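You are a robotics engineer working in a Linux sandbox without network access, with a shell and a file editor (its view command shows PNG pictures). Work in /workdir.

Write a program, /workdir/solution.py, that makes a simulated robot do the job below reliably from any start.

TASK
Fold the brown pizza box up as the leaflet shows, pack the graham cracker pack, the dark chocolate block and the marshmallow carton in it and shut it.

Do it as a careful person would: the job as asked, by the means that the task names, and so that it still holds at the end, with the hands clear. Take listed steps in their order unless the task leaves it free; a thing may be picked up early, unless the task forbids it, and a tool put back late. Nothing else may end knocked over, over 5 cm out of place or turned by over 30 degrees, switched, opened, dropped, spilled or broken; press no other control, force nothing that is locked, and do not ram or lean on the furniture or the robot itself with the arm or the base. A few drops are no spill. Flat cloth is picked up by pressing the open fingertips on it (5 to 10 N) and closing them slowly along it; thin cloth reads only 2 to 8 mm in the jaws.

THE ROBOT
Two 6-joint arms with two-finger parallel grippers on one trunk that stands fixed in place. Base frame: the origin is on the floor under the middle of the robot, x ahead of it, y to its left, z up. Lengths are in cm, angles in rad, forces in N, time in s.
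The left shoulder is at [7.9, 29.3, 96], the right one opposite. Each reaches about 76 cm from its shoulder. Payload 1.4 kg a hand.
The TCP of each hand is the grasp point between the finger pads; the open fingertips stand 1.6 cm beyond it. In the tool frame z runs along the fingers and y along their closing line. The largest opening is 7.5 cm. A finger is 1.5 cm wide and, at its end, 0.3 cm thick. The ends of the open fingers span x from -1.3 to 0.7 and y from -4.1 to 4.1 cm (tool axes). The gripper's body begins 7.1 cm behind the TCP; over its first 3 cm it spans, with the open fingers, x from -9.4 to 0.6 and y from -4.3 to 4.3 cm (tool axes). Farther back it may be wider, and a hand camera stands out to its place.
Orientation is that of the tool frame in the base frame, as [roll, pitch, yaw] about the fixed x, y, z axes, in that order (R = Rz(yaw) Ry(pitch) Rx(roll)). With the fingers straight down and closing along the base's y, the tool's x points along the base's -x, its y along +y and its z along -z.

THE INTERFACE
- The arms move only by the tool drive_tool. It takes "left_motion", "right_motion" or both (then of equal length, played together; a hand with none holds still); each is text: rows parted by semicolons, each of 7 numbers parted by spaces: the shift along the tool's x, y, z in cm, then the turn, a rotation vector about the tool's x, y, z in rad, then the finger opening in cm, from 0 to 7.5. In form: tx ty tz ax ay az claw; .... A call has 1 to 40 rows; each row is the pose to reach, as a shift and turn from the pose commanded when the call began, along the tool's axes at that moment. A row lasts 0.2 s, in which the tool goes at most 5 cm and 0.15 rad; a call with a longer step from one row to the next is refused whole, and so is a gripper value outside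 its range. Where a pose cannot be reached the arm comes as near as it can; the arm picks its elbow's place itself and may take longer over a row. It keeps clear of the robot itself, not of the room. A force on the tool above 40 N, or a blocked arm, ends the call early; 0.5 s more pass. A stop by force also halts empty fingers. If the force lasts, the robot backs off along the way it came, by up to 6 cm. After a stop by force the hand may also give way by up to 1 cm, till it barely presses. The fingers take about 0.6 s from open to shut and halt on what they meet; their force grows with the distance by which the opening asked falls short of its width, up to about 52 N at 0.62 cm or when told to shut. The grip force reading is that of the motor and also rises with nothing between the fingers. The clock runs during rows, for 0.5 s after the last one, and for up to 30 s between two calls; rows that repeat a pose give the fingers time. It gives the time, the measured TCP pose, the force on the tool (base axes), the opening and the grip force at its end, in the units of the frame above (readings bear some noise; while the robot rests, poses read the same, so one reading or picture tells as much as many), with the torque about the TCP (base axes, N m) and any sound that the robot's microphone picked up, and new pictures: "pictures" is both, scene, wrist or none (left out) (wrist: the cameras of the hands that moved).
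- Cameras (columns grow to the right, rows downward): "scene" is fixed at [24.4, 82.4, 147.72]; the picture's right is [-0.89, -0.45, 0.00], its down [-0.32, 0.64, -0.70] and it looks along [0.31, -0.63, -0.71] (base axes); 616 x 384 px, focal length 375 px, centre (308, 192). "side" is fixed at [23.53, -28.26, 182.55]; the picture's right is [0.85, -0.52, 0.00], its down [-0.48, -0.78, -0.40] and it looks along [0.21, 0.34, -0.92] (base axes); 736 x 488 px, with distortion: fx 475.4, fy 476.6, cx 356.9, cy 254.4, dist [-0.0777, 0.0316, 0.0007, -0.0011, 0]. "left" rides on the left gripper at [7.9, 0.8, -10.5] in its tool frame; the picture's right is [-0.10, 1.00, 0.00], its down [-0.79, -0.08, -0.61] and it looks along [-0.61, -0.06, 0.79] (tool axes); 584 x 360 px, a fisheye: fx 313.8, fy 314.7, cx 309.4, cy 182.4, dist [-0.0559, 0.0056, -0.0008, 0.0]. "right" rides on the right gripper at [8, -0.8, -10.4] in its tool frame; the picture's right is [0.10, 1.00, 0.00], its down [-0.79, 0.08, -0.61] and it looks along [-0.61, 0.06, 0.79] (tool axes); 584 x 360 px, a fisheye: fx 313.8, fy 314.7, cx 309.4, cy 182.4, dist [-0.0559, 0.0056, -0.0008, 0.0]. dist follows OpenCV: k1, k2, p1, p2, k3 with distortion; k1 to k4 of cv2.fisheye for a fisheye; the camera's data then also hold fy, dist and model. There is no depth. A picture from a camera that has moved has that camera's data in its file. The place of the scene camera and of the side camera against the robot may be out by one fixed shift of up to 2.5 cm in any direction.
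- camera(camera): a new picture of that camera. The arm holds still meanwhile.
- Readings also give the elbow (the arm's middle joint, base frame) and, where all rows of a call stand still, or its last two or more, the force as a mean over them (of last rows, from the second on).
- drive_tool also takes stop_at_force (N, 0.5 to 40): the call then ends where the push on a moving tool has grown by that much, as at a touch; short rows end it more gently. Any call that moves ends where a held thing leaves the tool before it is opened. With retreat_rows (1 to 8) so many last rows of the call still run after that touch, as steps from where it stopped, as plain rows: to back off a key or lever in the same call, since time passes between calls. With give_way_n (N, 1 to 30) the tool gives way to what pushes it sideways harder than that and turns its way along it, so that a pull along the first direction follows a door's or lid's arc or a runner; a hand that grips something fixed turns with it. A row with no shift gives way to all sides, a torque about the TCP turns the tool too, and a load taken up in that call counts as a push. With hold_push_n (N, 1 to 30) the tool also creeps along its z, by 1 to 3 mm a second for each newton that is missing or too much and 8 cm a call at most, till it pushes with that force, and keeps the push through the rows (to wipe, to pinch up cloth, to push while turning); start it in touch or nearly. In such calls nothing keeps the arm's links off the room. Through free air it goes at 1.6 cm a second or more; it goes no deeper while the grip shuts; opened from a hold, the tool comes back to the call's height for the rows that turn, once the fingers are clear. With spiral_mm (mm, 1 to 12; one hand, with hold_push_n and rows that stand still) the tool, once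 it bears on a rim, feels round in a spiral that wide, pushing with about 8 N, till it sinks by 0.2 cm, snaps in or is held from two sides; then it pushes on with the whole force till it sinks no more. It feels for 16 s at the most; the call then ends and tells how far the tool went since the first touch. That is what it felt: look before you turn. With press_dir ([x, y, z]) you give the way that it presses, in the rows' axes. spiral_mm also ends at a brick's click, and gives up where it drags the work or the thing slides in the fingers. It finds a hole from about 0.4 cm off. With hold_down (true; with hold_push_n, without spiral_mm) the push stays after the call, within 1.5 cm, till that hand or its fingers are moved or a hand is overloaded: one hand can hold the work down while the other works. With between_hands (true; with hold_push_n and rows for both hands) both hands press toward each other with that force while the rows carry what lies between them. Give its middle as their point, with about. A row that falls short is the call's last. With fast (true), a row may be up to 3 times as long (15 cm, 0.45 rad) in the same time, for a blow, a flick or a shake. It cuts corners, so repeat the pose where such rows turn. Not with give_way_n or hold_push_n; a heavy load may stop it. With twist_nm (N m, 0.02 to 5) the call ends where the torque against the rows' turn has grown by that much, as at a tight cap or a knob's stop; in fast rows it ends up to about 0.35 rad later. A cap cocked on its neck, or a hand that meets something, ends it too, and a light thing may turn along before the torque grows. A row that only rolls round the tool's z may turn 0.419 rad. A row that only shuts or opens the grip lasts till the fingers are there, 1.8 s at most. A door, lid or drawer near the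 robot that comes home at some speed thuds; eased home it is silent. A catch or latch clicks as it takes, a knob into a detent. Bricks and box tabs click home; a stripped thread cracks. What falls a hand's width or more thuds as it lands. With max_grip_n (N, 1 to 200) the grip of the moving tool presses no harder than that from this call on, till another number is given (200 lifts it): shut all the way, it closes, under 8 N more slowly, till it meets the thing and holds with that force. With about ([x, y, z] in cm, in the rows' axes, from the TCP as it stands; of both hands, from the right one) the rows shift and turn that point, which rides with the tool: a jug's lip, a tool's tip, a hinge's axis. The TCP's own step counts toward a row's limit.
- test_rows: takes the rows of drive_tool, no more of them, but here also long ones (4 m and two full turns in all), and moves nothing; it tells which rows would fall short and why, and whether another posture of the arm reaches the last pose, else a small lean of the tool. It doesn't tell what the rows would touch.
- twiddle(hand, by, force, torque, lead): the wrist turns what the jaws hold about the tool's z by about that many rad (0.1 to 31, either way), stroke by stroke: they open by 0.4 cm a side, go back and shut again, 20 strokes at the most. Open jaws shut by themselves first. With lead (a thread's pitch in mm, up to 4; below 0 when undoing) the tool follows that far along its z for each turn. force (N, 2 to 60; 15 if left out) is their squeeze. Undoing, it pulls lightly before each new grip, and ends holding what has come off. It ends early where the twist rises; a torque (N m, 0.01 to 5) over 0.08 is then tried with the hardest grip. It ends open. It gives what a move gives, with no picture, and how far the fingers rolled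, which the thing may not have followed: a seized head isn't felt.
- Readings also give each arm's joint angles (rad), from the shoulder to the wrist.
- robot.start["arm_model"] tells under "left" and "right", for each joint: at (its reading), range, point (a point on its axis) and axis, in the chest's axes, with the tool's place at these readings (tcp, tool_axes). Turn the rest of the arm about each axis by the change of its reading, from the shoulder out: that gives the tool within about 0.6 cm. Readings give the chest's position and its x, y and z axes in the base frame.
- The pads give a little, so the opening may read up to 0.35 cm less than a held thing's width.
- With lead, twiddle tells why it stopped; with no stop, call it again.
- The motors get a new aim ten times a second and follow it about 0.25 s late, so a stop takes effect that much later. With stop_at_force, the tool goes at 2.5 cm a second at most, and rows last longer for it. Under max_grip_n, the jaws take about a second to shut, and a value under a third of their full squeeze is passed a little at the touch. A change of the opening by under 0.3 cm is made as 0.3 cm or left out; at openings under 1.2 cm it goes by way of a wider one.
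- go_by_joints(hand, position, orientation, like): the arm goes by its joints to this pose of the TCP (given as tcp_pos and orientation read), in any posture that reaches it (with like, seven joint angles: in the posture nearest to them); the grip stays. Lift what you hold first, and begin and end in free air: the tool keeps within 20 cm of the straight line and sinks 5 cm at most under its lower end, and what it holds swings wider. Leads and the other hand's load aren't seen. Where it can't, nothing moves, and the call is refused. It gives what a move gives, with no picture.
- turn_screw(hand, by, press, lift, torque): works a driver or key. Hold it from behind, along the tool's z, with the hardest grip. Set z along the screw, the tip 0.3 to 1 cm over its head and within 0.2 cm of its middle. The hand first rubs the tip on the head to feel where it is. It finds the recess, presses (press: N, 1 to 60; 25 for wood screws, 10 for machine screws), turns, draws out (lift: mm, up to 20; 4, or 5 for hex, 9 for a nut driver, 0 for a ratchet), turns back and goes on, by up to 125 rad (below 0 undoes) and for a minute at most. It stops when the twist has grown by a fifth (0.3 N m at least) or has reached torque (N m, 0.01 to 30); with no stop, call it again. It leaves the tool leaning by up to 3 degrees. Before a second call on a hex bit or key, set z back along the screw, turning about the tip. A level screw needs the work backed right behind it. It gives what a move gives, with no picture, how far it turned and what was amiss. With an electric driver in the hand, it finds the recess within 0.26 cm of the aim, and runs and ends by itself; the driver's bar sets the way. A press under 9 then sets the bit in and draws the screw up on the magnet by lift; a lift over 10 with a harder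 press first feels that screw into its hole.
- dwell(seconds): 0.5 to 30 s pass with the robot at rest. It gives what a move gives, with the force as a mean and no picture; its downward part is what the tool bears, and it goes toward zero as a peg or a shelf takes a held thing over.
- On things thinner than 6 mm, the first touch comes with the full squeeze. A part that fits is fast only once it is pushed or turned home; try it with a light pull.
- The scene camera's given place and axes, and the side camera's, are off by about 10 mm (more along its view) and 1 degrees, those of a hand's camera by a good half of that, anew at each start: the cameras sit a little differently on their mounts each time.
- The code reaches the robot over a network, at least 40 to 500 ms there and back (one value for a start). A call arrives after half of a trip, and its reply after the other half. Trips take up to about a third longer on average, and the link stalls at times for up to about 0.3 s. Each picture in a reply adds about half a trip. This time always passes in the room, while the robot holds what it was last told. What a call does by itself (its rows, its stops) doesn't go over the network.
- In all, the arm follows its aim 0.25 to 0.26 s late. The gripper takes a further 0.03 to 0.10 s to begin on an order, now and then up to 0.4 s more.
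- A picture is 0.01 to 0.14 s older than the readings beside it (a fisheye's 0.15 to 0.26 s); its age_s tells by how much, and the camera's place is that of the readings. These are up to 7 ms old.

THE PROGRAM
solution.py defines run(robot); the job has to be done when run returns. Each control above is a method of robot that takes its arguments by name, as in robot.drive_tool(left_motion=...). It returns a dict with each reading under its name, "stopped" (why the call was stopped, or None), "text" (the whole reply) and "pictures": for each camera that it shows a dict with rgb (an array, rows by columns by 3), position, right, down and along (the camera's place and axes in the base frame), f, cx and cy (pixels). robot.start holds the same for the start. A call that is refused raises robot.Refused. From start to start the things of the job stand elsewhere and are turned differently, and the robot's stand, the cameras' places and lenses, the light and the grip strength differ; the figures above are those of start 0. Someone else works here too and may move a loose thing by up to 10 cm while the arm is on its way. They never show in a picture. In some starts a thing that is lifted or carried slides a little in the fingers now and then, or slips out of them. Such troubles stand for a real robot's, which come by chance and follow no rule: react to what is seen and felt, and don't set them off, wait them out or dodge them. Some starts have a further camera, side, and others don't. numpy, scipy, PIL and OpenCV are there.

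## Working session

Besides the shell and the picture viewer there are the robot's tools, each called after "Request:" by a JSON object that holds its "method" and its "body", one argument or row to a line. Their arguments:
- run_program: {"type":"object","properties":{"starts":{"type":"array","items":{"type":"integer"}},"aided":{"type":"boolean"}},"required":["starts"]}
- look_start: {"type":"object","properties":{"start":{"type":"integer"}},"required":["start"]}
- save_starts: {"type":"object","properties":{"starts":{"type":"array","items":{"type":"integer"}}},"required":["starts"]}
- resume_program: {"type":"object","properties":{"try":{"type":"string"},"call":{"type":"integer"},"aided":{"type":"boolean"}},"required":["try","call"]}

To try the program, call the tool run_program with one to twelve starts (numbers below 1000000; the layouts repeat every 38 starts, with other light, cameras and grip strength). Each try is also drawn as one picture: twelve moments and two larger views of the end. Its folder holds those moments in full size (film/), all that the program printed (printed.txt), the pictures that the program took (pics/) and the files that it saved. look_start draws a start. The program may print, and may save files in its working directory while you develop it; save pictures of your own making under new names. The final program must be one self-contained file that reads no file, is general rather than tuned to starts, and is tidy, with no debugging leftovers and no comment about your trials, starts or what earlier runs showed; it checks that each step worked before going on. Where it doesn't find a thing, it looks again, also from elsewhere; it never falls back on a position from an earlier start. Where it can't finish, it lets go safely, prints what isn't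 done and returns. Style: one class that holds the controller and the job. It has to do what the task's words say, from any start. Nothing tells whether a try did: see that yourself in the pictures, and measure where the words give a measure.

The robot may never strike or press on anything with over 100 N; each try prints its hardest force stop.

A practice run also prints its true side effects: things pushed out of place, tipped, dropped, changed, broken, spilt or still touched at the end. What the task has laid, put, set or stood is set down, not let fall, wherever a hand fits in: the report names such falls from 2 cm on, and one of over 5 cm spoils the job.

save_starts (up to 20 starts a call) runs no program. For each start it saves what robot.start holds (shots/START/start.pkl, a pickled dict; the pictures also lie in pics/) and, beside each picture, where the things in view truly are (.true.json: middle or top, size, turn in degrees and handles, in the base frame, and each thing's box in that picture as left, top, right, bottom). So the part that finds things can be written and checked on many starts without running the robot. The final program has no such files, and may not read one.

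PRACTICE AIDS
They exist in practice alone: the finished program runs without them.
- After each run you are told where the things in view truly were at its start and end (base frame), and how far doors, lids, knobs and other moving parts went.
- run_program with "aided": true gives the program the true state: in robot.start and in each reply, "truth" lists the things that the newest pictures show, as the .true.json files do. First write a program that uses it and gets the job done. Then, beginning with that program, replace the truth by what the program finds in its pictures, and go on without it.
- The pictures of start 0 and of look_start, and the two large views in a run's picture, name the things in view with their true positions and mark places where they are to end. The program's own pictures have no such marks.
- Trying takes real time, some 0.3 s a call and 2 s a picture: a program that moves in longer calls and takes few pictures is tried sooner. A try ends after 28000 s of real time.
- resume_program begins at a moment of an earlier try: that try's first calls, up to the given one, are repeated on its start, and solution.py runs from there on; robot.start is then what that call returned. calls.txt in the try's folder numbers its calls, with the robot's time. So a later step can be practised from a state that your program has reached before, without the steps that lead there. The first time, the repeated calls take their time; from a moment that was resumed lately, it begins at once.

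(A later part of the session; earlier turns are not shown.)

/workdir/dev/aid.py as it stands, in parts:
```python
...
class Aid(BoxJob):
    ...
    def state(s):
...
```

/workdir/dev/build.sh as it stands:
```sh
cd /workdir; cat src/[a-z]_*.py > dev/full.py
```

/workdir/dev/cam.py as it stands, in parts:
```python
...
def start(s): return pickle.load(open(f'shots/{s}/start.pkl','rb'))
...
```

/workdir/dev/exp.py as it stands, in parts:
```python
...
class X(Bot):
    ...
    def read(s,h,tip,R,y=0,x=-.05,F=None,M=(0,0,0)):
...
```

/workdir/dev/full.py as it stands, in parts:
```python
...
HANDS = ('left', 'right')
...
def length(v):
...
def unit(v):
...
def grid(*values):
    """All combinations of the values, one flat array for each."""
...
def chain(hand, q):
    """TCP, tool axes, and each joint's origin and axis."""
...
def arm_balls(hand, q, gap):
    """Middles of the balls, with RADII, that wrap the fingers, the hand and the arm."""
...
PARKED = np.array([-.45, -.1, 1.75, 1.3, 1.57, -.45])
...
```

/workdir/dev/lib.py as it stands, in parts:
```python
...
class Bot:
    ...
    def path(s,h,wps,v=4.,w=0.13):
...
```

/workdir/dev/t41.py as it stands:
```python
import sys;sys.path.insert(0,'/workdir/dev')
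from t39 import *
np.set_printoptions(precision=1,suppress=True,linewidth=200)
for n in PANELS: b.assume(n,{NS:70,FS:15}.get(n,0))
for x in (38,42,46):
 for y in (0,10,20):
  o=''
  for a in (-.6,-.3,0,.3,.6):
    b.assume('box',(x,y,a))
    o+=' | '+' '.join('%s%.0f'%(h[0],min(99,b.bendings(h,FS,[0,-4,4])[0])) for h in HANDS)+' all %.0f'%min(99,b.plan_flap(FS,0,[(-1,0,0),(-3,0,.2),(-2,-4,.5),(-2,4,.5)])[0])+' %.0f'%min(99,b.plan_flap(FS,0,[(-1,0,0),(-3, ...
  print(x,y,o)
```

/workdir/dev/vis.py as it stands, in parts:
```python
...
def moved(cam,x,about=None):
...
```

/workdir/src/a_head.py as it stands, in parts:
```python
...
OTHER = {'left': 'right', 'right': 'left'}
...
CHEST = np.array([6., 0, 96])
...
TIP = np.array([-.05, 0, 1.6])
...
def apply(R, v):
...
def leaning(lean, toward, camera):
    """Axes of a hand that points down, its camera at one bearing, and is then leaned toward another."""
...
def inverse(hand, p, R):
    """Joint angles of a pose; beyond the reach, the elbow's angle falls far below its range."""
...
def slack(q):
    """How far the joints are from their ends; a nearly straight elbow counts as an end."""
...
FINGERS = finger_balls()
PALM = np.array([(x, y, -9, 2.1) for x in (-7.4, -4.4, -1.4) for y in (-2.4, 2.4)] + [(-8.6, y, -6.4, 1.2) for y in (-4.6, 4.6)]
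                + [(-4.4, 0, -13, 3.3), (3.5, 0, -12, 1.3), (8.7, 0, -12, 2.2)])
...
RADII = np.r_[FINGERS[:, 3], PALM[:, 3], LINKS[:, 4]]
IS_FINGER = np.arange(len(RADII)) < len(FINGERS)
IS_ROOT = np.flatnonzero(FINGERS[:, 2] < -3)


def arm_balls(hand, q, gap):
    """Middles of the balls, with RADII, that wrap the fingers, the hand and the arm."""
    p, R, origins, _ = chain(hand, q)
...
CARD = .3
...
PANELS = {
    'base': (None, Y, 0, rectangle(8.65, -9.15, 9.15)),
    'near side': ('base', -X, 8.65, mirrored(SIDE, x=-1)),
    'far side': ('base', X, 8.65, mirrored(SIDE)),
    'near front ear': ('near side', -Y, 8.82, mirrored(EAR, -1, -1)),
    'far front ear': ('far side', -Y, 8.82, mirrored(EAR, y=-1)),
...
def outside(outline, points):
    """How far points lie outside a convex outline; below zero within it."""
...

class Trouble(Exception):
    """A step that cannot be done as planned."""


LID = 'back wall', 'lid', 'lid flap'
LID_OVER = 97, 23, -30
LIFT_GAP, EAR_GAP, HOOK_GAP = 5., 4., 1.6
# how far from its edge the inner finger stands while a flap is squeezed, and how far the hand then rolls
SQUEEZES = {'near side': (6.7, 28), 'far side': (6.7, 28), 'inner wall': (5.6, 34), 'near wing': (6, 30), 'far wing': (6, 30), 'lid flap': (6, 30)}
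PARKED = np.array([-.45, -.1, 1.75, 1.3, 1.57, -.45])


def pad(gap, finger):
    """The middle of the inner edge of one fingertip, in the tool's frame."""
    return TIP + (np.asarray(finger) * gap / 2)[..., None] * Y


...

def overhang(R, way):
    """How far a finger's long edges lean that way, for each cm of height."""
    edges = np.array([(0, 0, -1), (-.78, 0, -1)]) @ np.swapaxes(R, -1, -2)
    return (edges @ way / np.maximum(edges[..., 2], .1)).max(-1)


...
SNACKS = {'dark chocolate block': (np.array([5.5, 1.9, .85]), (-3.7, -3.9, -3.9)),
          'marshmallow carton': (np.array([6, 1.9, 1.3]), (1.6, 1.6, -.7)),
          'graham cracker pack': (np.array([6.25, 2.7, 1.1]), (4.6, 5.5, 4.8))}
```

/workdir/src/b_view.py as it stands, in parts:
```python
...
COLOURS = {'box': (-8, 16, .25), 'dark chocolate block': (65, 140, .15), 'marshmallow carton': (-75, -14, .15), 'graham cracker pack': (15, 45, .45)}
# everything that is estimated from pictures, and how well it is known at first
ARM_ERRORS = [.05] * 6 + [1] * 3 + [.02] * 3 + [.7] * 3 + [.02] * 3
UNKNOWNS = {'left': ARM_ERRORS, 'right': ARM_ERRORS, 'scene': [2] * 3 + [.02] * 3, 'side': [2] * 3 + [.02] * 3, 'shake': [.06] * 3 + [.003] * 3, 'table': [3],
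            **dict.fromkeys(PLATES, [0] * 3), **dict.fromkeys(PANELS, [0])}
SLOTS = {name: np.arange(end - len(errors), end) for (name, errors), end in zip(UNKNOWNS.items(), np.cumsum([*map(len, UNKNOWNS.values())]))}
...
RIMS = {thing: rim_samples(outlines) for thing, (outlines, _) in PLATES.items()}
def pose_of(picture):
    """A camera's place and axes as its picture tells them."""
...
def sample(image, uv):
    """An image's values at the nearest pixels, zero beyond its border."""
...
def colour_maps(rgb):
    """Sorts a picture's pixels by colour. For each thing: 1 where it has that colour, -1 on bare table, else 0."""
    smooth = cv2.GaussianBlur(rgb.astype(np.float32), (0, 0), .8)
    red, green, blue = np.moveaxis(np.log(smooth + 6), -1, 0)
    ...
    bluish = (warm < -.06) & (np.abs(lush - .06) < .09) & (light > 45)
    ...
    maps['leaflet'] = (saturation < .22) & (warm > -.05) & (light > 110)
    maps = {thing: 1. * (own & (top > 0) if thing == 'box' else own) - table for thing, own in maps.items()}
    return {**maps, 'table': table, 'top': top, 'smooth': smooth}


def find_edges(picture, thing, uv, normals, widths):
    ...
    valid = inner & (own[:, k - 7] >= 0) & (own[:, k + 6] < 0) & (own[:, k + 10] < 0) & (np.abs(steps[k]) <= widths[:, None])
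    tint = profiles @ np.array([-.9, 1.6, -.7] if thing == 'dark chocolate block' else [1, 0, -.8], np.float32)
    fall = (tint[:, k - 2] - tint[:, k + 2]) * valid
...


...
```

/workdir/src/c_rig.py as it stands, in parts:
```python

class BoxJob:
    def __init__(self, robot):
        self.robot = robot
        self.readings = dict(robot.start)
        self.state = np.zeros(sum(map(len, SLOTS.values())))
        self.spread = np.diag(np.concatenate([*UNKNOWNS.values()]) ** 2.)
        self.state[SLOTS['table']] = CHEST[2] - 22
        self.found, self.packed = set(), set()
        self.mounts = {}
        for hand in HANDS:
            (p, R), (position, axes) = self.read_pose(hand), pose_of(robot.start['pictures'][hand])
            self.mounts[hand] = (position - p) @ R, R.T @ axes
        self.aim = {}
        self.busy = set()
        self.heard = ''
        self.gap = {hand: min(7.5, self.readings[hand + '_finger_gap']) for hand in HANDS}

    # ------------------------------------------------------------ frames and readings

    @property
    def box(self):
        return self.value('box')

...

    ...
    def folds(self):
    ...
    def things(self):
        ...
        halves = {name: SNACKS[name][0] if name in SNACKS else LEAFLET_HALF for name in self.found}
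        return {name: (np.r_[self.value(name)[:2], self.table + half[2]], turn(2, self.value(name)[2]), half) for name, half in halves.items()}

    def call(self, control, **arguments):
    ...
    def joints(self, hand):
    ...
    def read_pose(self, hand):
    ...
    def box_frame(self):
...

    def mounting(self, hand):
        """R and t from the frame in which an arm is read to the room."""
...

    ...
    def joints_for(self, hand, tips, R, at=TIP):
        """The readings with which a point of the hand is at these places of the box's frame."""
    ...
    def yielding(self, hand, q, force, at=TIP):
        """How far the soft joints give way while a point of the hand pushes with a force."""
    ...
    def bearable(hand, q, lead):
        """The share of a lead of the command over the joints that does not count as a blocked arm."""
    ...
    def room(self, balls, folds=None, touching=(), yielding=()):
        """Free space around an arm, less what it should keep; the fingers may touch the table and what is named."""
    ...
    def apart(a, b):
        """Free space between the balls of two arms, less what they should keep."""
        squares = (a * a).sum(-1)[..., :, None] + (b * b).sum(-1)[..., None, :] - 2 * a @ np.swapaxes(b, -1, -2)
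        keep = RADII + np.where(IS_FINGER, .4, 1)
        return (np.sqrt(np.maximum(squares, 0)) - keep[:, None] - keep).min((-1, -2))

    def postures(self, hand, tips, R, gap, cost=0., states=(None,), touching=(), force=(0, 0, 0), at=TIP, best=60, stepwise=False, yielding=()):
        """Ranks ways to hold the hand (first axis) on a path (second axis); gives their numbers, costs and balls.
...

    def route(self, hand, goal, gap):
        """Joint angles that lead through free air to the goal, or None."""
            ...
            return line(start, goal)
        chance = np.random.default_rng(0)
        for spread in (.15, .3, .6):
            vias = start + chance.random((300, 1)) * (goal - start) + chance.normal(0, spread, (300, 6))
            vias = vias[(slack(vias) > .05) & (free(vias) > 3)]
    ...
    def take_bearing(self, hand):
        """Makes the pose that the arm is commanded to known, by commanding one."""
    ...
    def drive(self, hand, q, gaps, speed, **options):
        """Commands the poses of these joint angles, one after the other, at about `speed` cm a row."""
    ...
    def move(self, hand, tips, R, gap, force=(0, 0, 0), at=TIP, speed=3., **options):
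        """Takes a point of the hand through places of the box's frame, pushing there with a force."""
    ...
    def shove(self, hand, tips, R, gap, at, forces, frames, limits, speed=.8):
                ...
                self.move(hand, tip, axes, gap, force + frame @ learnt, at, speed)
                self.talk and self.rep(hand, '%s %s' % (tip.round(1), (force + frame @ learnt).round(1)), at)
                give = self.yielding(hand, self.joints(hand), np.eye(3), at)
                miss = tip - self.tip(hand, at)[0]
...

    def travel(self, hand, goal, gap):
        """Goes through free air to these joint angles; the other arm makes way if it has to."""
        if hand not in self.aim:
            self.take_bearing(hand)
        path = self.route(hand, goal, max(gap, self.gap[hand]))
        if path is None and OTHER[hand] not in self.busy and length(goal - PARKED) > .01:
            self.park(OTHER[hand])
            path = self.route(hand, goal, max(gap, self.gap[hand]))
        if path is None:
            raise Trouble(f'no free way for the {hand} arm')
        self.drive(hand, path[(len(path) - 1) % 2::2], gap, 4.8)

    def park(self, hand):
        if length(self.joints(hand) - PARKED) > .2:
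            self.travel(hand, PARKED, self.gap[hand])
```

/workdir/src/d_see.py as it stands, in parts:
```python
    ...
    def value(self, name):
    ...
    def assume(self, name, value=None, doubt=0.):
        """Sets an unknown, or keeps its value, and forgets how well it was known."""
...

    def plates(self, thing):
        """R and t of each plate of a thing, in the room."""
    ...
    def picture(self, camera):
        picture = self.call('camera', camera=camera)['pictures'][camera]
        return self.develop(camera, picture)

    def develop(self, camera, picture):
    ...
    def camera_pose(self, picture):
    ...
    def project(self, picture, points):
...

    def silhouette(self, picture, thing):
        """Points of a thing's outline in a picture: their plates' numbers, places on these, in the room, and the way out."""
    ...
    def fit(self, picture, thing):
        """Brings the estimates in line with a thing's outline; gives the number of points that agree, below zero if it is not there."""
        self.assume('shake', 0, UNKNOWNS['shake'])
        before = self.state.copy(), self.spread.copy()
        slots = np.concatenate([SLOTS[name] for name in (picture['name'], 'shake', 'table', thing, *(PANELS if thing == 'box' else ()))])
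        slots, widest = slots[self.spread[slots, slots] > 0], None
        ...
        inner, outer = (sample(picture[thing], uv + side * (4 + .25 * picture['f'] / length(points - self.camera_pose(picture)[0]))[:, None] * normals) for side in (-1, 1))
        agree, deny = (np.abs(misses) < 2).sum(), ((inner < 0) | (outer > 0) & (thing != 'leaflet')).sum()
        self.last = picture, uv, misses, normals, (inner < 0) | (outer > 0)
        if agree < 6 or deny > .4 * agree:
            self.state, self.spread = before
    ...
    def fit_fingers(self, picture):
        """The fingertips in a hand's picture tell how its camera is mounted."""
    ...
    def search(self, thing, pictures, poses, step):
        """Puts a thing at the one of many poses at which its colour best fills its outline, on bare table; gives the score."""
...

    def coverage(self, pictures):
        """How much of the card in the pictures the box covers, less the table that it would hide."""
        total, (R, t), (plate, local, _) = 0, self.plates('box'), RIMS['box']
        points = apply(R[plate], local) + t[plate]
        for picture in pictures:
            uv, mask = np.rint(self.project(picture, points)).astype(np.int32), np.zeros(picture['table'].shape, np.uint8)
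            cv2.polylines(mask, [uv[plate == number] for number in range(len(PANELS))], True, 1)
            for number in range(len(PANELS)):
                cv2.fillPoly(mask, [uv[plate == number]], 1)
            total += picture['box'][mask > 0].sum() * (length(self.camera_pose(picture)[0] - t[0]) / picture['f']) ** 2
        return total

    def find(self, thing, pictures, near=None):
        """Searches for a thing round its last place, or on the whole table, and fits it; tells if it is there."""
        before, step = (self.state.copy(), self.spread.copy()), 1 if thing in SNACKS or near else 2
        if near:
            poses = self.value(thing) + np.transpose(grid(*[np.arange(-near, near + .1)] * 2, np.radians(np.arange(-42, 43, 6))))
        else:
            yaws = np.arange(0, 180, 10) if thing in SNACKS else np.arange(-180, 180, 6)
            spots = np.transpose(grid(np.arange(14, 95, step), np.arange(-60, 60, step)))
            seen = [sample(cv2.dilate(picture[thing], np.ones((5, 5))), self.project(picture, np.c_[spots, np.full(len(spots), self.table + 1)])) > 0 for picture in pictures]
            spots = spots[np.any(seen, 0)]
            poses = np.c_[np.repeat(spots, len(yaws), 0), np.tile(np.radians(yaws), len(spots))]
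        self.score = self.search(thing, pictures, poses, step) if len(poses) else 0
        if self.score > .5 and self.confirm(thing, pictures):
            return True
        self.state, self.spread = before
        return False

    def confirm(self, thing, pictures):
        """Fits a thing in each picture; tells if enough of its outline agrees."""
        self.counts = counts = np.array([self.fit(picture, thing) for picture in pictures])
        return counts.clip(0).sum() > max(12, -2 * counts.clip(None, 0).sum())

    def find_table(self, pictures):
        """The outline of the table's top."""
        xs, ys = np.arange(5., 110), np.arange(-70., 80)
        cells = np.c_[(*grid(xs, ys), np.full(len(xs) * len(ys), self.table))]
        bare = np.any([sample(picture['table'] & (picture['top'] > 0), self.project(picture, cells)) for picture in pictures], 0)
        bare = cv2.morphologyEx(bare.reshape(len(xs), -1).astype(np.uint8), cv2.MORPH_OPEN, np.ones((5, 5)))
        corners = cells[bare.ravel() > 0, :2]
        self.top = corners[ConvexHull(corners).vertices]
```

```bash
cd /workdir; python3 - <<'E'
p='src/c_rig.py';s=open(p).read()
a=s.index("    def postures(");b=s.index("    def route(")
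s=s[:a]+'''    def postures(self, hand, tips, R, gap, cost=0., states=(None,), touching=(), force=(0, 0, 0), at=TIP, best=250, stepwise=False, yielding=()):
        """Ranks unlike ways to hold the hand (first axis) on a path (second axis); gives their numbers, costs and balls.

        The hand keeps clear of the box in all the states, or stepwise in the one for each place of the path.
        """
        q = self.joints_for(hand, np.asarray(tips, float), R if R.ndim == 4 else R[:, None], at)
        lead = self.yielding(hand, q, force, at)
        share = self.bearable(hand, q, lead)
        margin = np.minimum(slack(q), slack(q + lead * share[..., None])).min(1)
        cost = cost + 25 * (1 - share.min(1)) ** 2 + 4 * np.maximum(0, 1 - margin / .2) ** 2 + np.where(margin < .03, np.inf, 0)
        kept = np.argsort(cost)[:1200]
        kept = kept[cost[kept] < HOPELESS]
        if not len(kept):
            return kept, cost[kept], np.zeros((0, q.shape[1], len(RADII), 3))
        balls = self.balls(hand, q[kept], gap)
        free = np.min([self.room(balls[:, k:k + 1] if stepwise else balls, folds, touching, yielding).min(1) for k, folds in enumerate(states)], 0)
        cost = cost[kept] + self.tightness(free, 2)
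        order = np.argsort(cost)
        kinds = (balls[order][:, [0, -1]][:, :, LANDMARKS] // 3).reshape(len(order), -1)
        order = order[np.sort(np.unique(kinds, axis=0, return_index=True)[1])][:best]
        return kept[order], cost[order], balls[order]

    @staticmethod
    def tightness(free, ample):
        return 4 * np.maximum(0, 1 - free / ample) ** 2 + np.where(free < 0, COLLIDING, 0)

    def best_pair(self, first, second):
        """The cheapest two postures in which each arm goes its path clear of the other, that stands at its path's end."""
        best, (numbers, costs, others) = (HOPELESS, None, None), second
        for number, cost, balls in zip(*first):
            totals, free = cost + costs, np.full(len(costs), 3.)
            for mine, theirs in [(k, -1) for k in range(len(balls))[::-1]] + [(-1, k) for k in range(others.shape[1] - 1)]:
                left = totals + self.tightness(free, 3) < best[0]
                free[left] = np.minimum(free[left], self.apart(balls[mine], others[left, theirs]))
            totals += self.tightness(free, 3)
            if totals.min(initial=np.inf) < best[0]:
                best = totals.min(), number, numbers[totals.argmin()]
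        return best

'''+s[b:]
s=s.replace('''        squares = (a * a).sum(-1)[..., :, None] + (b * b).sum(-1)[..., None, :] - 2 * a @ np.swapaxes(b, -1, -2)
        keep = RADII + np.where(IS_FINGER, .4, 1)
        return (np.sqrt(np.maximum(squares, 0)) - keep[:, None] - keep).min((-1, -2))''','''        squares = (a * a).sum(-1)[..., :, None] + (b * b).sum(-1)[..., None, :] - 2 * a @ np.swapaxes(b, -1, -2)
        keep = (RADII + np.where(IS_FINGER, .4, 1)).astype(np.float32)
        return (np.sqrt(np.maximum(squares, 0)) - (keep[:, None] + keep)).min((-1, -2))''')
open(p,'w').write(s)
p='src/a_head.py';s=open(p).read()
s=s.replace("IS_ROOT = np.flatnonzero(FINGERS[:, 2] < -3)\n","IS_ROOT = np.flatnonzero(FINGERS[:, 2] < -3)\nLANDMARKS = [0, len(FINGERS) + len(PALM) - 1, len(RADII) - 1]\n# the costs of a plan\nEASY, COLLIDING, HOPELESS = 5, 20, 40\n")
open(p,'w').write(s)
E
bash dev/build.sh; export OMP_NUM_THREADS=1 OPENBLAS_NUM_THREADS=1; time python3 dev/t41.py
```

```text
38 0  | l99 r0 all 27 27 | l2 r0 all 9 9 | l0 r0 all 13 13 | l0 r2 all 9 9 | l0 r99 all 27 27
38 10  | l0 r0 all 26 26 | l0 r0 all 6 6 | l0 r1 all 4 6 | l0 r99 all 32 32 | l0 r99 all 5 5
38 20  | l0 r1 all 6 6 | l0 r1 all 6 6 | l0 r99 all 6 6 | l0 r99 all 6 6 | l0 r99 all 7 7
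42 0  | l99 r0 all 29 29 | l99 r0 all 28 28 | l1 r1 all 10 10 | l0 r99 all 28 28 | l0 r99 all 29 29
42 10  | l99 r0 all 27 27 | l10 r1 all 5 5 | l0 r2 all 5 7 | l0 r99 all 7 7 | l0 r99 all 29 29
42 20  | l0 r1 all 4 4 | l0 r1 all 12 10 | l0 r99 all 8 7 | l0 r99 all 7 7 | l0 r99 all 9 9
46 0  | l99 r0 all 5 5 | l99 r1 all 5 5 | l9 r9 all 99 99 | l1 r99 all 5 5 | l0 r99 all 5 5
46 10  | l99 r1 all 5 5 | l99 r1 all 8 8 | l3 r99 all 13 12 | l0 r99 all 7 7 | l0 r99 all 7 7
46 20  | l1 r1 all 7 7 | l99 r99 all 99 99 | l4 r99 all 99 99 | l0 r99 all 9 9 | l0 r99 all 9 9
real	1m26.580s
user	1m6.310s
sys	0m20.006s
```

```bash
cd /workdir; cat > dev/t42.py <<'E'
import sys;sys.path.insert(0,'/workdir/dev')
from full import *
from cam import start
np.set_printoptions(precision=1,suppress=True,linewidth=200)
S=[start(s) for s in range(38)]
for c in('scene','side'):
    P=np.array([s['pictures'][c]['position'] for s in S]);print(c,P.min(0),P.max(0));print(P[:10].round(0).tolist())
print([chain(h,PARKED)[0] for h in HANDS])
T=np.c_[(*grid(np.arange(24,66,4),np.arange(-36,52,4)),)];T=np.c_[T,np.full(len(T),74.)]
def hidden(h,q):
    B=arm_balls(h,q,7.5);o=[]
    for c in('scene','side'):
        f=[]
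        for s in S:
            e=np.array(s['pictures'][c]['position']);d=unit(T-e);r=B-e
            f.append((length(np.cross(r[:,None],d[None]))<RADII[:,None]).any(0).mean())
        o+=[100*np.mean(f),100*np.max(f)]
    return np.array(o)
for q in (PARKED,[-.45,-.7,2.0,1.4,1.57,-.45],[-.8,-.7,2.0,1.4,1.57,-.45],[-1.1,-.4,1.9,1.4,1.57,-.6],[-1.1,-.7,2.1,1.35,1.57,-.6],[-1.4,-.4,1.9,1.4,1.57,-.8],[-.45,-1,2.1,1.3,1.57,-.45]):
    q=np.array(q);B=arm_balls('left',q,7.5);print(q,chain('left',q)[0],B.min(0),B.max(0),hidden('left',q),hidden('right',q))
Q=np.array([np.delete(s[h+'_joint angles'],2) for s in S for h in HANDS]);print(Q.min(0),Q.max(0))
P=np.array([s[h+'_tcp_pos'] for s in S for h in HANDS]);print(P.min(0),P.max(0))
E
python3 dev/t42.py; python3 -c "
import cv2,numpy as np
cv2.imwrite('view/b.png',np.vstack([np.hstack([cv2.resize(cv2.imread('shots/%d/pics/000_scene.png'%s),(400,250),interpolation=cv2.INTER_AREA) for s in r]) for r in ((0,4,7),(17,22,33))]))"
```

```text
scene [-25.7 -65.1 132.7] [ 86.2  89.5 187.2]
[[24.0, 82.0, 148.0], [75.0, 42.0, 162.0], [16.0, 89.0, 187.0], [-26.0, -44.0, 145.0], [-1.0, 87.0, 166.0], [77.0, 66.0, 159.0], [42.0, 82.0, 139.0], [66.0, 72.0, 138.0], [15.0, 75.0, 150.0], [56.0, -65.0, 134.0]]
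side [-49.6 -31.7 170.4] [ 90.1  87.8 222.7]
[[24.0, -28.0, 183.0], [20.0, -2.0, 179.0], [63.0, 21.0, 173.0], [56.0, 17.0, 188.0], [10.0, 31.0, 203.0], [23.0, 25.0, 176.0], [27.0, 8.0, 213.0], [-2.0, 6.0, 213.0], [21.0, 9.0, 177.0], [23.0, 20.0, 178.0]]
[array([ 27.6,  42.6, 102. ]), array([ 27.6, -42.6, 102. ])]
[-0.5 -0.1  1.8  1.3  1.6 -0.5] [ 27.6  42.6 102. ] [  5.6  29.3 100.3] [ 35.8  46.7 127.3] [22.2 53.7  2.4 26.4] [ 2.  25.6  0.1  2.1]
[-0.5 -0.7  2.   1.4  1.6 -0.5] [ 17.5  37.7 105.1] [ -7.3  23.  103. ] [ 23.1  41.8 128.7] [ 7.4 32.6  1.3 26. ] [ 2.  40.9  0.1  2.9]
[-0.8 -0.7  2.   1.4  1.6 -0.5] [ 14.2  41.1 105.1] [ -4.1  18.9 103. ] [ 21.5  45.8 128.7] [ 6.1 30.6  0.9 31. ] [ 1.9 51.7  0.   0. ]
[-1.1 -0.4  1.9  1.4  1.6 -0.6] [ 11.9  47.1 103.8] [  2.7  22.4 102. ] [ 20.9  53.7 128.1] [ 9.  38.4  1.  37.6] [ 1.3 40.5  0.   0. ]
[-1.1 -0.7  2.1  1.4  1.6 -0.6] [ 10.1  43.5 102.7] [ -0.4  16.4 100.5] [ 18.6  48.9 126.4] [ 4.1 40.5  0.8 28.5] [ 1.6 55.8  0.   0. ]
[-1.4 -0.4  1.9  1.4  1.6 -0.8] [  6.   48.8 104. ] [ -1.6  21.8 102. ] [ 15.5  55.6 128.1] [ 3.2 53.3  0.9 35.1] [ 1. 36.  0.  0.]
[-0.5 -1.   2.1  1.3  1.6 -0.5] [ 16.2  37.  106.3] [-12.   20.8 103.1] [ 19.5  41.2 128. ] [ 3.  25.2  0.7 21.1] [ 1.6 45.   0.1  2.1]
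[-0.6 -0.1  1.3  1.2  1.6 -0.6] [0.9 0.5 1.9 1.5 1.6 0.9]
[ 24.9 -52.7  95. ] [ 38.   23.5 102.3]
```

View /workdir/view/b.png

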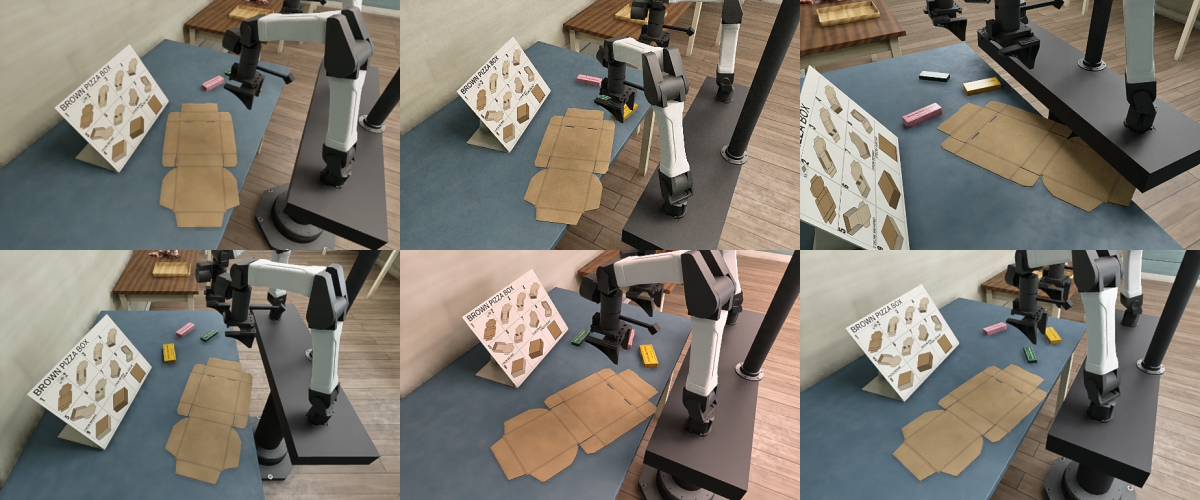

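```bash
cd /workdir; grep -h -A1 "done.*fw=[3-8][0-9] wt=[0-9]* iw=[0-5]" runs/0[4-6]*/log.txt | grep done | sed 's/.*|//' | tail -4; grep -h "done" runs/067*/log.txt runs/069*/log.txt runs/070*/log.txt | sed 's/.*|//' | cut -c1-150| tail -5; cat runs/069*/solution.py | tail -8; cat runs/070*/solution.py | tail -8
```

```text
 39.1 9.8 y-1 t0 ns=76 fs=82 nfe=84 ffe=88 fbe=-1 fw=56 wt=22 iw=31
 39.1 9.9 y-1 t0 ns=76 fs=82 nfe=87 ffe=89 fbe=-1 fw=53 wt=22 iw=39
 38.6 9.8 y-2 t0 ns=87 fs=85 nfe=87 ffe=89 nbe=-15 fbe=-3 fw=43 wt=1 iw=10
 38.6 9.8 y-2 t0 ns=90 fs=86 nfe=88 ffe=88 nbe=-15 fbe=-3 fw=51 wt=56 iw=37
 45.8 5.7 y34 t0 ns=89 fs=89 nfe=90 ffe=90 nbe=87 fbe=86 fw=90 wt=81 iw=98 bw=36 l=9 nW=90 lf=-3
 45.5 5.2 y32 t0 ns=90 fs=89 nfe=90 ffe=90 nbe=87 fbe=86 fw=90 wt=81 iw=98 bw=35 l=9 nW=90 fW=90 lf=-4
 45.3 4.8 y31 t0 ns=89 fs=89 nfe=90 ffe=90 nbe=87 fbe=86 fw=90 wt=81 iw=98 bw=20 l=9 nW=90 fW=90 lf=66
 44.6 6.0 y25 t0 ns=89 fs=89 nfe=90 ffe=90 nbe=89 fbe=89 fw=90 wt=81 iw=98 bw=85 l=67 nW=90 fW=90 lf=72
 44.5 3.8 y28 t0 ns=90 fs=90 nfe=90 ffe=90 nbe=90 fbe=90 fw=90 wt=81 iw=98 bw=88 l=94 nW=90 fW=90 lf=86
import sys
sys.path.insert(0,'/workdir/dev')
from aid import *
def run(robot):
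    b=Aid(robot,324,'067_start37');b.look();b.shut_lid()
    b.look();b.shot('scene',70);b.tuck_flap('right',*b.ahead)
    b.park('left');b.park('right');b.look();b.shot('scene',70)
import sys
sys.path.insert(0,'/workdir/dev')
from aid import *
def run(robot):
    b=Aid(robot,340,'069_start37');b.busy={'left'}
    b.look();b.tuck_flap('right',-10,20,-1)
    b.park('left');b.park('right');b.look();b.shot('scene',70)
```

```bash
cd /workdir; python3 - <<'E'
import re
def sub(p,*pairs):
    s=open(p).read()
    for a,b in zip(pairs[::2],pairs[1::2]):
        assert a in s,(p,a);s=s.replace(a,b)
    open(p,'w').write(s)
def cut(p,a,b,new):
    s=open(p).read();i=s.index(a);j=s.index(b,i) if b else len(s);open(p,'w').write(s[:i]+new+s[j:])
cut('src/a_head.py','class Trouble','def pad(','''LID = 'back wall', 'lid', 'lid flap'
FRONT = 'front wall', 'wall top', 'inner wall'
LID_OVER = 97, 23, -30
LIFT_GAP, EAR_GAP, HOOK_GAP = 5., 4., 1.6
# how far from its edge the inner finger stands while a flap is squeezed, how far the hand then rolls, and the places along the flap
SQUEEZES = {'near side': (6.7, 28, (0, -4, 4)), 'far side': (6.7, 28, (0, -4, 4)), 'inner wall': (5.6, 34, (-2, 2)), 'lid flap': (6, 30, (0, -3, 3))}
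# where the blank is held down while a side is lifted, and while it is creased, each with a cost
LIFT_HOLDS = {'near side': [(3, 0, 0), (6, 0, .3), (4, 3, .5), (4, -3, .5)], 'far side': [(-1, 0, 0), (-3, 0, .2), (-2, -4, .5), (-2, 4, .5)]}
CREASE_HOLDS = [(0, -13, 0), (0, 13, 0), (0, 18, .2), (0, -18, .2)]


''')
sub('src/a_head.py',"** 2\n\n\n\ndef overhang","** 2\n\n\ndef overhang")
sub('src/b_view.py',"# everything that is estimated","""# the mix of red, green and blue that falls at a thing's edge, but not at a shadow's
TINTS = {'dark chocolate block': (-.9, 1.6, -.7), 'marshmallow carton': (1, -1.2, .3), **dict.fromkeys(('box', 'leaflet', 'graham cracker pack'), (1, 0, -.8))}
# everything that is estimated""",
"np.array([-.9, 1.6, -.7] if thing == 'dark chocolate block' else [1, 0, -.8], np.float32)","np.float32(TINTS[thing])",
"    maps = {thing: 1. * (own & (top > 0) if thing == 'box' else own) - table for thing, own in maps.items()}\n",
"    card = maps['box'] = maps['box'] & (top > 0) & ~maps['graham cracker pack']\n    maps = {thing: np.float32(own) - (table | card if thing in SNACKS else table) for thing, own in maps.items()}\n",
"-1 on bare table, else 0","-1 on what may lie round it, else 0","'top': top, ","")
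p='src/c_rig.py'
cut(p,"class BoxJob","    # ------------------------------------------------------------ frames",'''class BoxJob:
    """Moves the arms, keeps track of the box and the things round it, and does the job."""

    def __init__(self, robot):
        self.robot = robot
        self.readings = dict(robot.start)
        self.chance = np.random.default_rng(0)
        self.state = np.zeros(sum(map(len, SLOTS.values())))
        self.spread = np.diag(np.concatenate([*UNKNOWNS.values()]) ** 2.)
        self.state[SLOTS['table']] = CHEST[2] - 22
        self.cameras = {camera: self.develop(camera, picture) for camera, picture in robot.start['pictures'].items() if camera not in HANDS}
        self.fixed, self.mounts = list(self.cameras), {}
        for hand in HANDS:
            (p, R), (position, axes) = self.read_pose(hand), pose_of(robot.start['pictures'][hand])
            self.mounts[hand] = (position - p) @ R, R.T @ axes
        self.top, self.parked = None, {}
        self.found, self.packed, self.locked, self.finished = set(), set(), set(), set()
        self.aim, self.busy, self.heard = {}, set(), ''
        self.gap = {hand: min(7.5, self.readings[hand + '_finger_gap']) for hand in HANDS}

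''')
sub(p,"Trouble","RuntimeError",
"self.table + half[2]], turn","self.table + half[2] + CARD * (name in self.packed)], turn",
"    def mounting(self, hand):",'''    def off_table(self, points):
        """A cost, without end, for pressing at points of the box's frame that the table does not bear."""
        origin, Rb = self.box_frame()
        return np.where(outside(self.top, origin + points @ Rb.T) > -1, np.inf, 0)

    def mounting(self, hand):''',
"                self.talk and self.rep(hand, '%s %s' % (tip.round(1), (force + frame @ learnt).round(1)), at)\n","",
"        chance = np.random.default_rng(0)\n","","start + chance.random((300, 1)) * (goal - start) + chance.normal","start + self.chance.random((300, 1)) * (goal - start) + self.chance.normal",
"    def route(self",'''    @staticmethod
    def cheapest(options):
        return min(options, key=lambda option: option[0], default=(np.inf,))

    def route(self''')
cut(p,"    def travel(",None,'''    def travel(self, hand, goal, gap):
        """Goes through free air, empty-handed, to these joint angles; the other arm makes way if it has to."""
        if hand not in self.aim:
            self.take_bearing(hand)
        path = self.route(hand, goal, max(gap, self.gap[hand]))
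        if path is None and OTHER[hand] not in self.busy:
            self.busy.add(hand)
            self.park(OTHER[hand])
            self.busy.discard(hand)
            path = self.route(hand, goal, max(gap, self.gap[hand]))
        if path is None:
            raise RuntimeError(f'no free way for the {hand} arm')
        self.drive(hand, np.r_[path[(len(path) - 1) % 2::2], [goal]], gap, 4.8, max_grip_n=200)

    def choose_parking(self):
        """For each arm, the resting posture that hides the least of the table from the fixed cameras."""
        swing, shoulder = grid((-.5, -.8, -1.1, -1.4), (-.1, -.45, -.8))
        q = np.c_[swing, shoulder, 1.7 - .5 * shoulder, np.tile([1.3, 1.57, -.45], (len(swing), 1))]
        spots = np.transpose(grid(range(24, 66, 4), range(-36, 52, 4), self.table))
        for hand in HANDS:
            balls = self.balls(hand, q, 7.5)
            cost = 9 * (self.room(balls) < 1) - .03 * (swing + shoulder)
            for camera in self.fixed:
                eye = self.cameras[camera]['pose'][0]
                cost += (length(np.cross(balls[:, :, None] - eye, unit(spots - eye))) < RADII[:, None]).any(1).mean(1)
            self.parked[hand] = q[cost.argmin()]

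    def park(self, *hands):
        for hand in hands:
            if length(self.joints(hand) - self.parked[hand]) > .2:
                self.travel(hand, self.parked[hand], self.gap[hand])

    def hover(self, hand, tip, R, gap, at=TIP, thing='box'):
        """Goes to a place over the work, and checks from there that it still lies where it did."""
        self.travel(hand, self.joints_for(hand, np.array(tip, float), R, at), gap)
        self.assume(thing, doubt=(.3, .3, .012) if thing == 'box' else (.8, .8, .1))
        if self.fit(self.picture(hand), thing) < 0:
            raise RuntimeError(f'the {thing} is not where it was')

    def withdraw(self, hand, height=9):
        """Lifts a hand off the work, slantwise if the other arm is in the way."""
        (tip, R), other = self.tip(hand), OTHER[hand]
        ways = np.c_[(*grid((0, -3, 3, -6, 6), (0, -3, 3, -6, 6)), np.full(25, max(height - tip[2], 2)))]
        q = self.joints_for(hand, tip + Z + np.multiply.outer([.3, .6, 1], ways - Z), R)
        balls = self.balls(hand, q, self.gap[hand])
        free = np.minimum(self.apart(balls, self.balls(other, self.joints(other), self.gap[other])), self.room(balls) + 1)
        way = ways[(np.minimum(np.minimum(free, 20 * slack(q)), 2).min(0) - .05 * length(ways)).argmax()]
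        self.move(hand, [tip + .8 * Z, tip + way], R, self.gap[hand])
        self.busy.discard(hand)

    def open_up(self, hand, gap=4.5):
        """Opens a pinch slowly, so that the card does not flick."""
        tip, R = self.tip(hand)
        self.move(hand, [tip] * 3, R, np.minimum([.8, 2, 7.5], gap), speed=.4)

    def release(self):
        """Sets down and lets go of whatever the hands hold, and lifts them clear."""
        self.call('dwell', seconds=.5)
        for hand in sorted(HANDS, key=lambda hand: hand in self.busy):
            (tip, R), width = self.tip(hand), self.readings[hand + '_finger_gap']
            if tip[2] > 26 or length(self.joints(hand) - self.parked[hand]) < .2:
                continue
            if not self.gap[hand] and width > 3:
                with suppress(RuntimeError):
                    self.move(hand, np.r_[tip[:2], .8], R, 0, speed=1, stop_at_force=10)
            with suppress(RuntimeError):
                self.drive(hand, self.joints(hand)[None], min(7.5, width + 2.5), .5)
            with suppress(RuntimeError):
                self.withdraw(hand, tip[2] + 8)
        self.busy.clear()
''')
sub('src/a_head.py','import cv2\n','from contextlib import suppress\n\nimport cv2\n')

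p='src/d_see.py'
sub(p,"""        picture = self.call('camera', camera=camera)['pictures'][camera]
        return self.develop(camera, picture)
""","""        self.cameras[camera] = self.develop(camera, self.call('camera', camera=camera)['pictures'][camera])
        return self.cameras[camera]

    def overview(self):
        \"\"\"New pictures of the fixed cameras, with the arms out of their way.\"\"\"
        self.park(*HANDS)
        return [self.picture(camera) for camera in self.fixed]
""",
"    def plates(self, thing):",'''    def estimates(self):
        return self.state.copy(), self.spread.copy()

    def plates(self, thing):''',
"before = self.state.copy(), self.spread.copy()","before = self.estimates()",
"(self.state.copy(), self.spread.copy()), 1 if","self.estimates(), 1 if",
"""        self.assume('shake', 0, UNKNOWNS['shake'])
""","""        self.assume('shake', 0, np.multiply(UNKNOWNS['shake'], 1 if thing == 'box' else 2))
""",
"(picture['name'], 'shake', 'table', thing, *(PANELS if thing == 'box' else ()))","('shake', thing, *((picture['name'], 'table', *PANELS) if thing == 'box' else ()))",
"""        agree, deny = (np.abs(misses) < 2).sum(), ((inner < 0) | (outer > 0) & (thing != 'leaflet')).sum()
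        self.last = picture, uv, misses, normals, (inner < 0) | (outer > 0)
""","""        agree, deny = (np.abs(misses) < 2).sum(), ((inner < 0) | (outer > 0) & (thing != 'leaflet') & self.over_table(picture, points)).sum()
""",
"    def silhouette(self",'''    def over_table(self, picture, points):
        """Which points a camera sees against the table's top."""
        eye = self.camera_pose(picture)[0]
        return outside(self.top, eye + (points - eye) * (self.table - eye[2]) / np.minimum(points[:, 2:] - eye[2], -.1)) < -1

    def silhouette(self''',
"""        self.score = self.search(thing, pictures, poses, step) if len(poses) else 0
        if self.score > .5 and self.confirm""","""        if len(poses) and self.search(thing, pictures, poses, step) > .5 and self.confirm""",
"self.counts = counts =","counts =")
cut(p,"    def coverage(","    def find(",'''    def coverage(self, pictures):
        """The area of card in the pictures that the box covers, less that of the table that it would hide."""
        total, (R, t), (plate, local, _) = 0, self.plates('box'), RIMS['box']
        points = apply(R[plate], local) + t[plate]
        for picture in pictures:
            uv, mask = np.rint(8 * self.project(picture, points)).astype(np.int32), np.zeros(picture['table'].shape, np.uint8)
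            for outline in np.split(uv, np.flatnonzero(np.diff(plate)) + 1):
                cv2.fillPoly(mask, [outline], 1, shift=3)
            scale = length(self.camera_pose(picture)[0] - np.r_[self.box[:2], self.table]) / picture['f']
            total += cv2.mean(picture['box'], mask)[0] * cv2.countNonZero(mask) * picture.setdefault('scale', scale) ** 2
        return total

    def align(self, pictures, names):
        """Climbs to the place, and the angles of these creases, at which the box covers its card best; gives the coverage."""
        slots, best = np.concatenate([SLOTS[name] for name in ('box', *names)]), self.coverage(pictures)
        for size in (2, 1, .4):
            last = -np.inf
            while best > last:
                last = best
                for slot, step in zip(np.repeat(slots, 2), np.outer([1, 1, .05] + [8] * len(names), [size, -size]).ravel()):
                    self.state[slot] += step
                    covered = self.coverage(pictures)
                    if covered > best + size:
                        best = covered
                    else:
                        self.state[slot] -= step
        return best

''')
cut(p,"    def find_table(",None,'''    def find_table(self, pictures):
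        """The outline of the table's top: round the largest stretch of its colour."""
        xs, ys = np.arange(17., 110), np.arange(-70., 80)
        cells = np.transpose(grid(xs, ys, self.table))
        bare = np.any([sample(picture['table'], self.project(picture, cells)) for picture in pictures], 0)
        bare = cv2.morphologyEx(bare.reshape(len(xs), -1).astype(np.uint8), cv2.MORPH_OPEN, np.ones((3, 3)))
        _, labels, stats, _ = cv2.connectedComponentsWithStats(bare)
        if stats[1:, 4].max(initial=0) < 500:
            raise RuntimeError('the table is not to be seen')
        corners = cells[np.isin(labels, np.flatnonzero(stats[1:, 4] > stats[1:, 4].max() / 6) + 1).ravel(), :2]
        self.top = corners[ConvexHull(corners).vertices]

    def viewpoints(self, hand, target, distances=(26, 42), count=500):
        """Free postures in which a hand's camera sees a point of the room just over the fingers."""
        lean, toward, camera, distance = self.chance.uniform((0, 0, 0, distances[0]), (50, 360, 360, distances[1]), (count, 4)).T
        R, (offset, mount) = leaning(lean, toward, camera), self.mounts[hand]
        p = target - apply(R, offset + distance[:, None] * (mount[:, 2] - .25 * mount[:, 1]))
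        q = inverse(hand, p, R) - self.value(hand)[:6]
        q = q[(slack(q) > .2) & (p[:, 2] > self.table + 11) & ((p[:, 0] < 48) | ('leaflet' in self.found))]
        return q[self.room(self.balls(hand, q, 7.5)) > 3.5]

    def view_from(self, hand, ranked):
        """Takes a picture from the first of these postures that the arm gets to; gives a list with it, or an empty one."""
        self.park(OTHER[hand])
        for q in ranked[:4]:
            with suppress(RuntimeError):
                self.travel(hand, q, self.gap[hand])
                return [self.picture(hand)]
        return []

    def lookouts(self, hand, names):
        """Postures from which a hand's camera tells most about the box's place and these creases, the best first."""
        (R, t), moved = self.plates('box'), []
        for slot, step in [*zip(SLOTS['box'], (.3, .3, .02)), *((SLOTS[name], 5) for name in names)]:
            self.state[slot] += step
            moved.append(self.plates('box'))
            self.state[slot] -= step
        middles = [R[k] @ np.r_[PANELS[name][3].mean(0), 0] + t[k] for k, name in enumerate(PANELS) if name in ('base', 'back wall', *names)]

        def worth(q):
            picture = {**self.cameras[hand], 'joints': q}
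            plate, local, points, away = self.silhouette(picture, 'box')
            u, v = (self.project(picture, points) - (picture['cx'], picture['cy'])).T
            scale = (self.over_table(picture, points) & (v < .8 * np.abs(u) - 50)) / length(points - self.camera_pose(picture)[0])
            return sum(np.log(1e-4 + np.square(((apply(Rm[plate], local) + tm[plate] - points) * away).sum(1) * scale).sum()) for Rm, tm in moved)

        return sorted(self.viewpoints(hand, np.mean(middles, 0))[:50], key=lambda q: .3 * length(q - self.joints(hand)) - worth(q))

    def seek(self, thing, pictures):
        """Finds a thing in these pictures, or else by looking over the table with the hands' cameras."""
        self.found.discard(thing)
        spots = [(x, y, self.table) for y in (-20, 10, 40, -45) for x in (55, 35)]
        while not (self.value(thing).any() and self.find(thing, pictures, 12) or self.find(thing, pictures)):
            if not spots:
                raise RuntimeError(f'the {thing} is not to be found')
            spot = spots.pop(0)
            hand = HANDS[spot[1] < 0]
            pictures = self.view_from(hand, self.viewpoints(hand, spot, (36, 48)))
        self.found |= {thing} - {'box'}

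    def calibrate(self, hand):
        """Looks at the flat blank from unlike postures, which tells how the arm and its camera differ from their readings."""
        pictures, seen = [], [self.joints(hand)]
        self.gap[hand] = 7.5
        for along in (4, 14, -6, 20, 0, -12, 12, 4):
            origin, Rb = self.box_frame()
            postures = self.viewpoints(hand, origin + along * Rb[:, 1], (26, 36) if pictures else (38, 44))
            novelty = length((postures[:, None] - seen) * [2, 2, 2, 2, 2, .7]).min(1) * bool(pictures)
            for picture in self.view_from(hand, postures[np.argsort(.3 * length(postures - seen[-1]) - novelty)]):
                self.fit_fingers(picture)
                self.fit(picture, 'box')
                pictures.append(picture)
                seen.append(picture['joints'])
        return pictures

    def survey(self):
        """Finds the table and all that lies on it, and calibrates the arms and cameras on the blank."""
        self.choose_parking()
        pictures = self.overview()
        self.find_table(pictures)
        self.seek('box', pictures)
        with suppress(RuntimeError):
            self.seek('leaflet', pictures)
        for hand in HANDS:
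            views = self.calibrate(hand)
            if sum(self.fit(picture, 'box') > 20 for picture in views[-3:]) < 2:
                raise RuntimeError(f'the {hand} camera does not agree with the others')
        pictures = self.overview()
        self.find_table(pictures)
        self.seek('box', pictures)
        for thing in [*self.found, *SNACKS]:
            self.seek(thing, pictures)

    def measure(self, pictures, guesses):
        """Fits the box, with some creases near the one of the guesses that the pictures bear out best; tells if it is there."""
        place, results = self.box, []
        for guess in guesses:
            self.assume('box', place, (.5, .5, .03))
            for name in set(PANELS) - self.locked:
                self.assume(name, guess.get(name), 7 if name in guess else 2 * (self.folds[name] != 0))
            results.append((self.align(pictures, guess) - 4 * len(results), self.estimates()))
        self.state, self.spread = max(results, key=lambda result: result[0])[1]
        return self.confirm('box', pictures)

    def observe(self, guesses=({},)):
        """Finds the box again, from all sides, and measures the creases that have been worked on; checks on the snacks too."""
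        for name, angle in guesses[0].items():
            self.assume(name, angle)
        before, pictures = self.estimates(), self.overview()
        overview = list(pictures)
        for attempt in range(3):
            if not self.measure(pictures, guesses) and attempt:
                self.seek('box', pictures)
            place = self.box
            for hand in HANDS:
                pictures += self.view_from(hand, self.lookouts(hand, guesses[0]))
            self.state, self.spread = before[0].copy(), before[1].copy()
            self.assume('box', place)
            if self.measure(pictures, guesses):
                break
            pictures = self.overview()
        else:
            raise RuntimeError('the box does not look as it should')
        for name in [name for name in SNACKS if name in self.found - self.packed]:
            self.assume(name, doubt=(.5, .5, .05))
            if sum(self.fit(picture, name) for picture in overview) < 0:
                self.seek(name, overview)
''')
E
```

```text
(no output)
```

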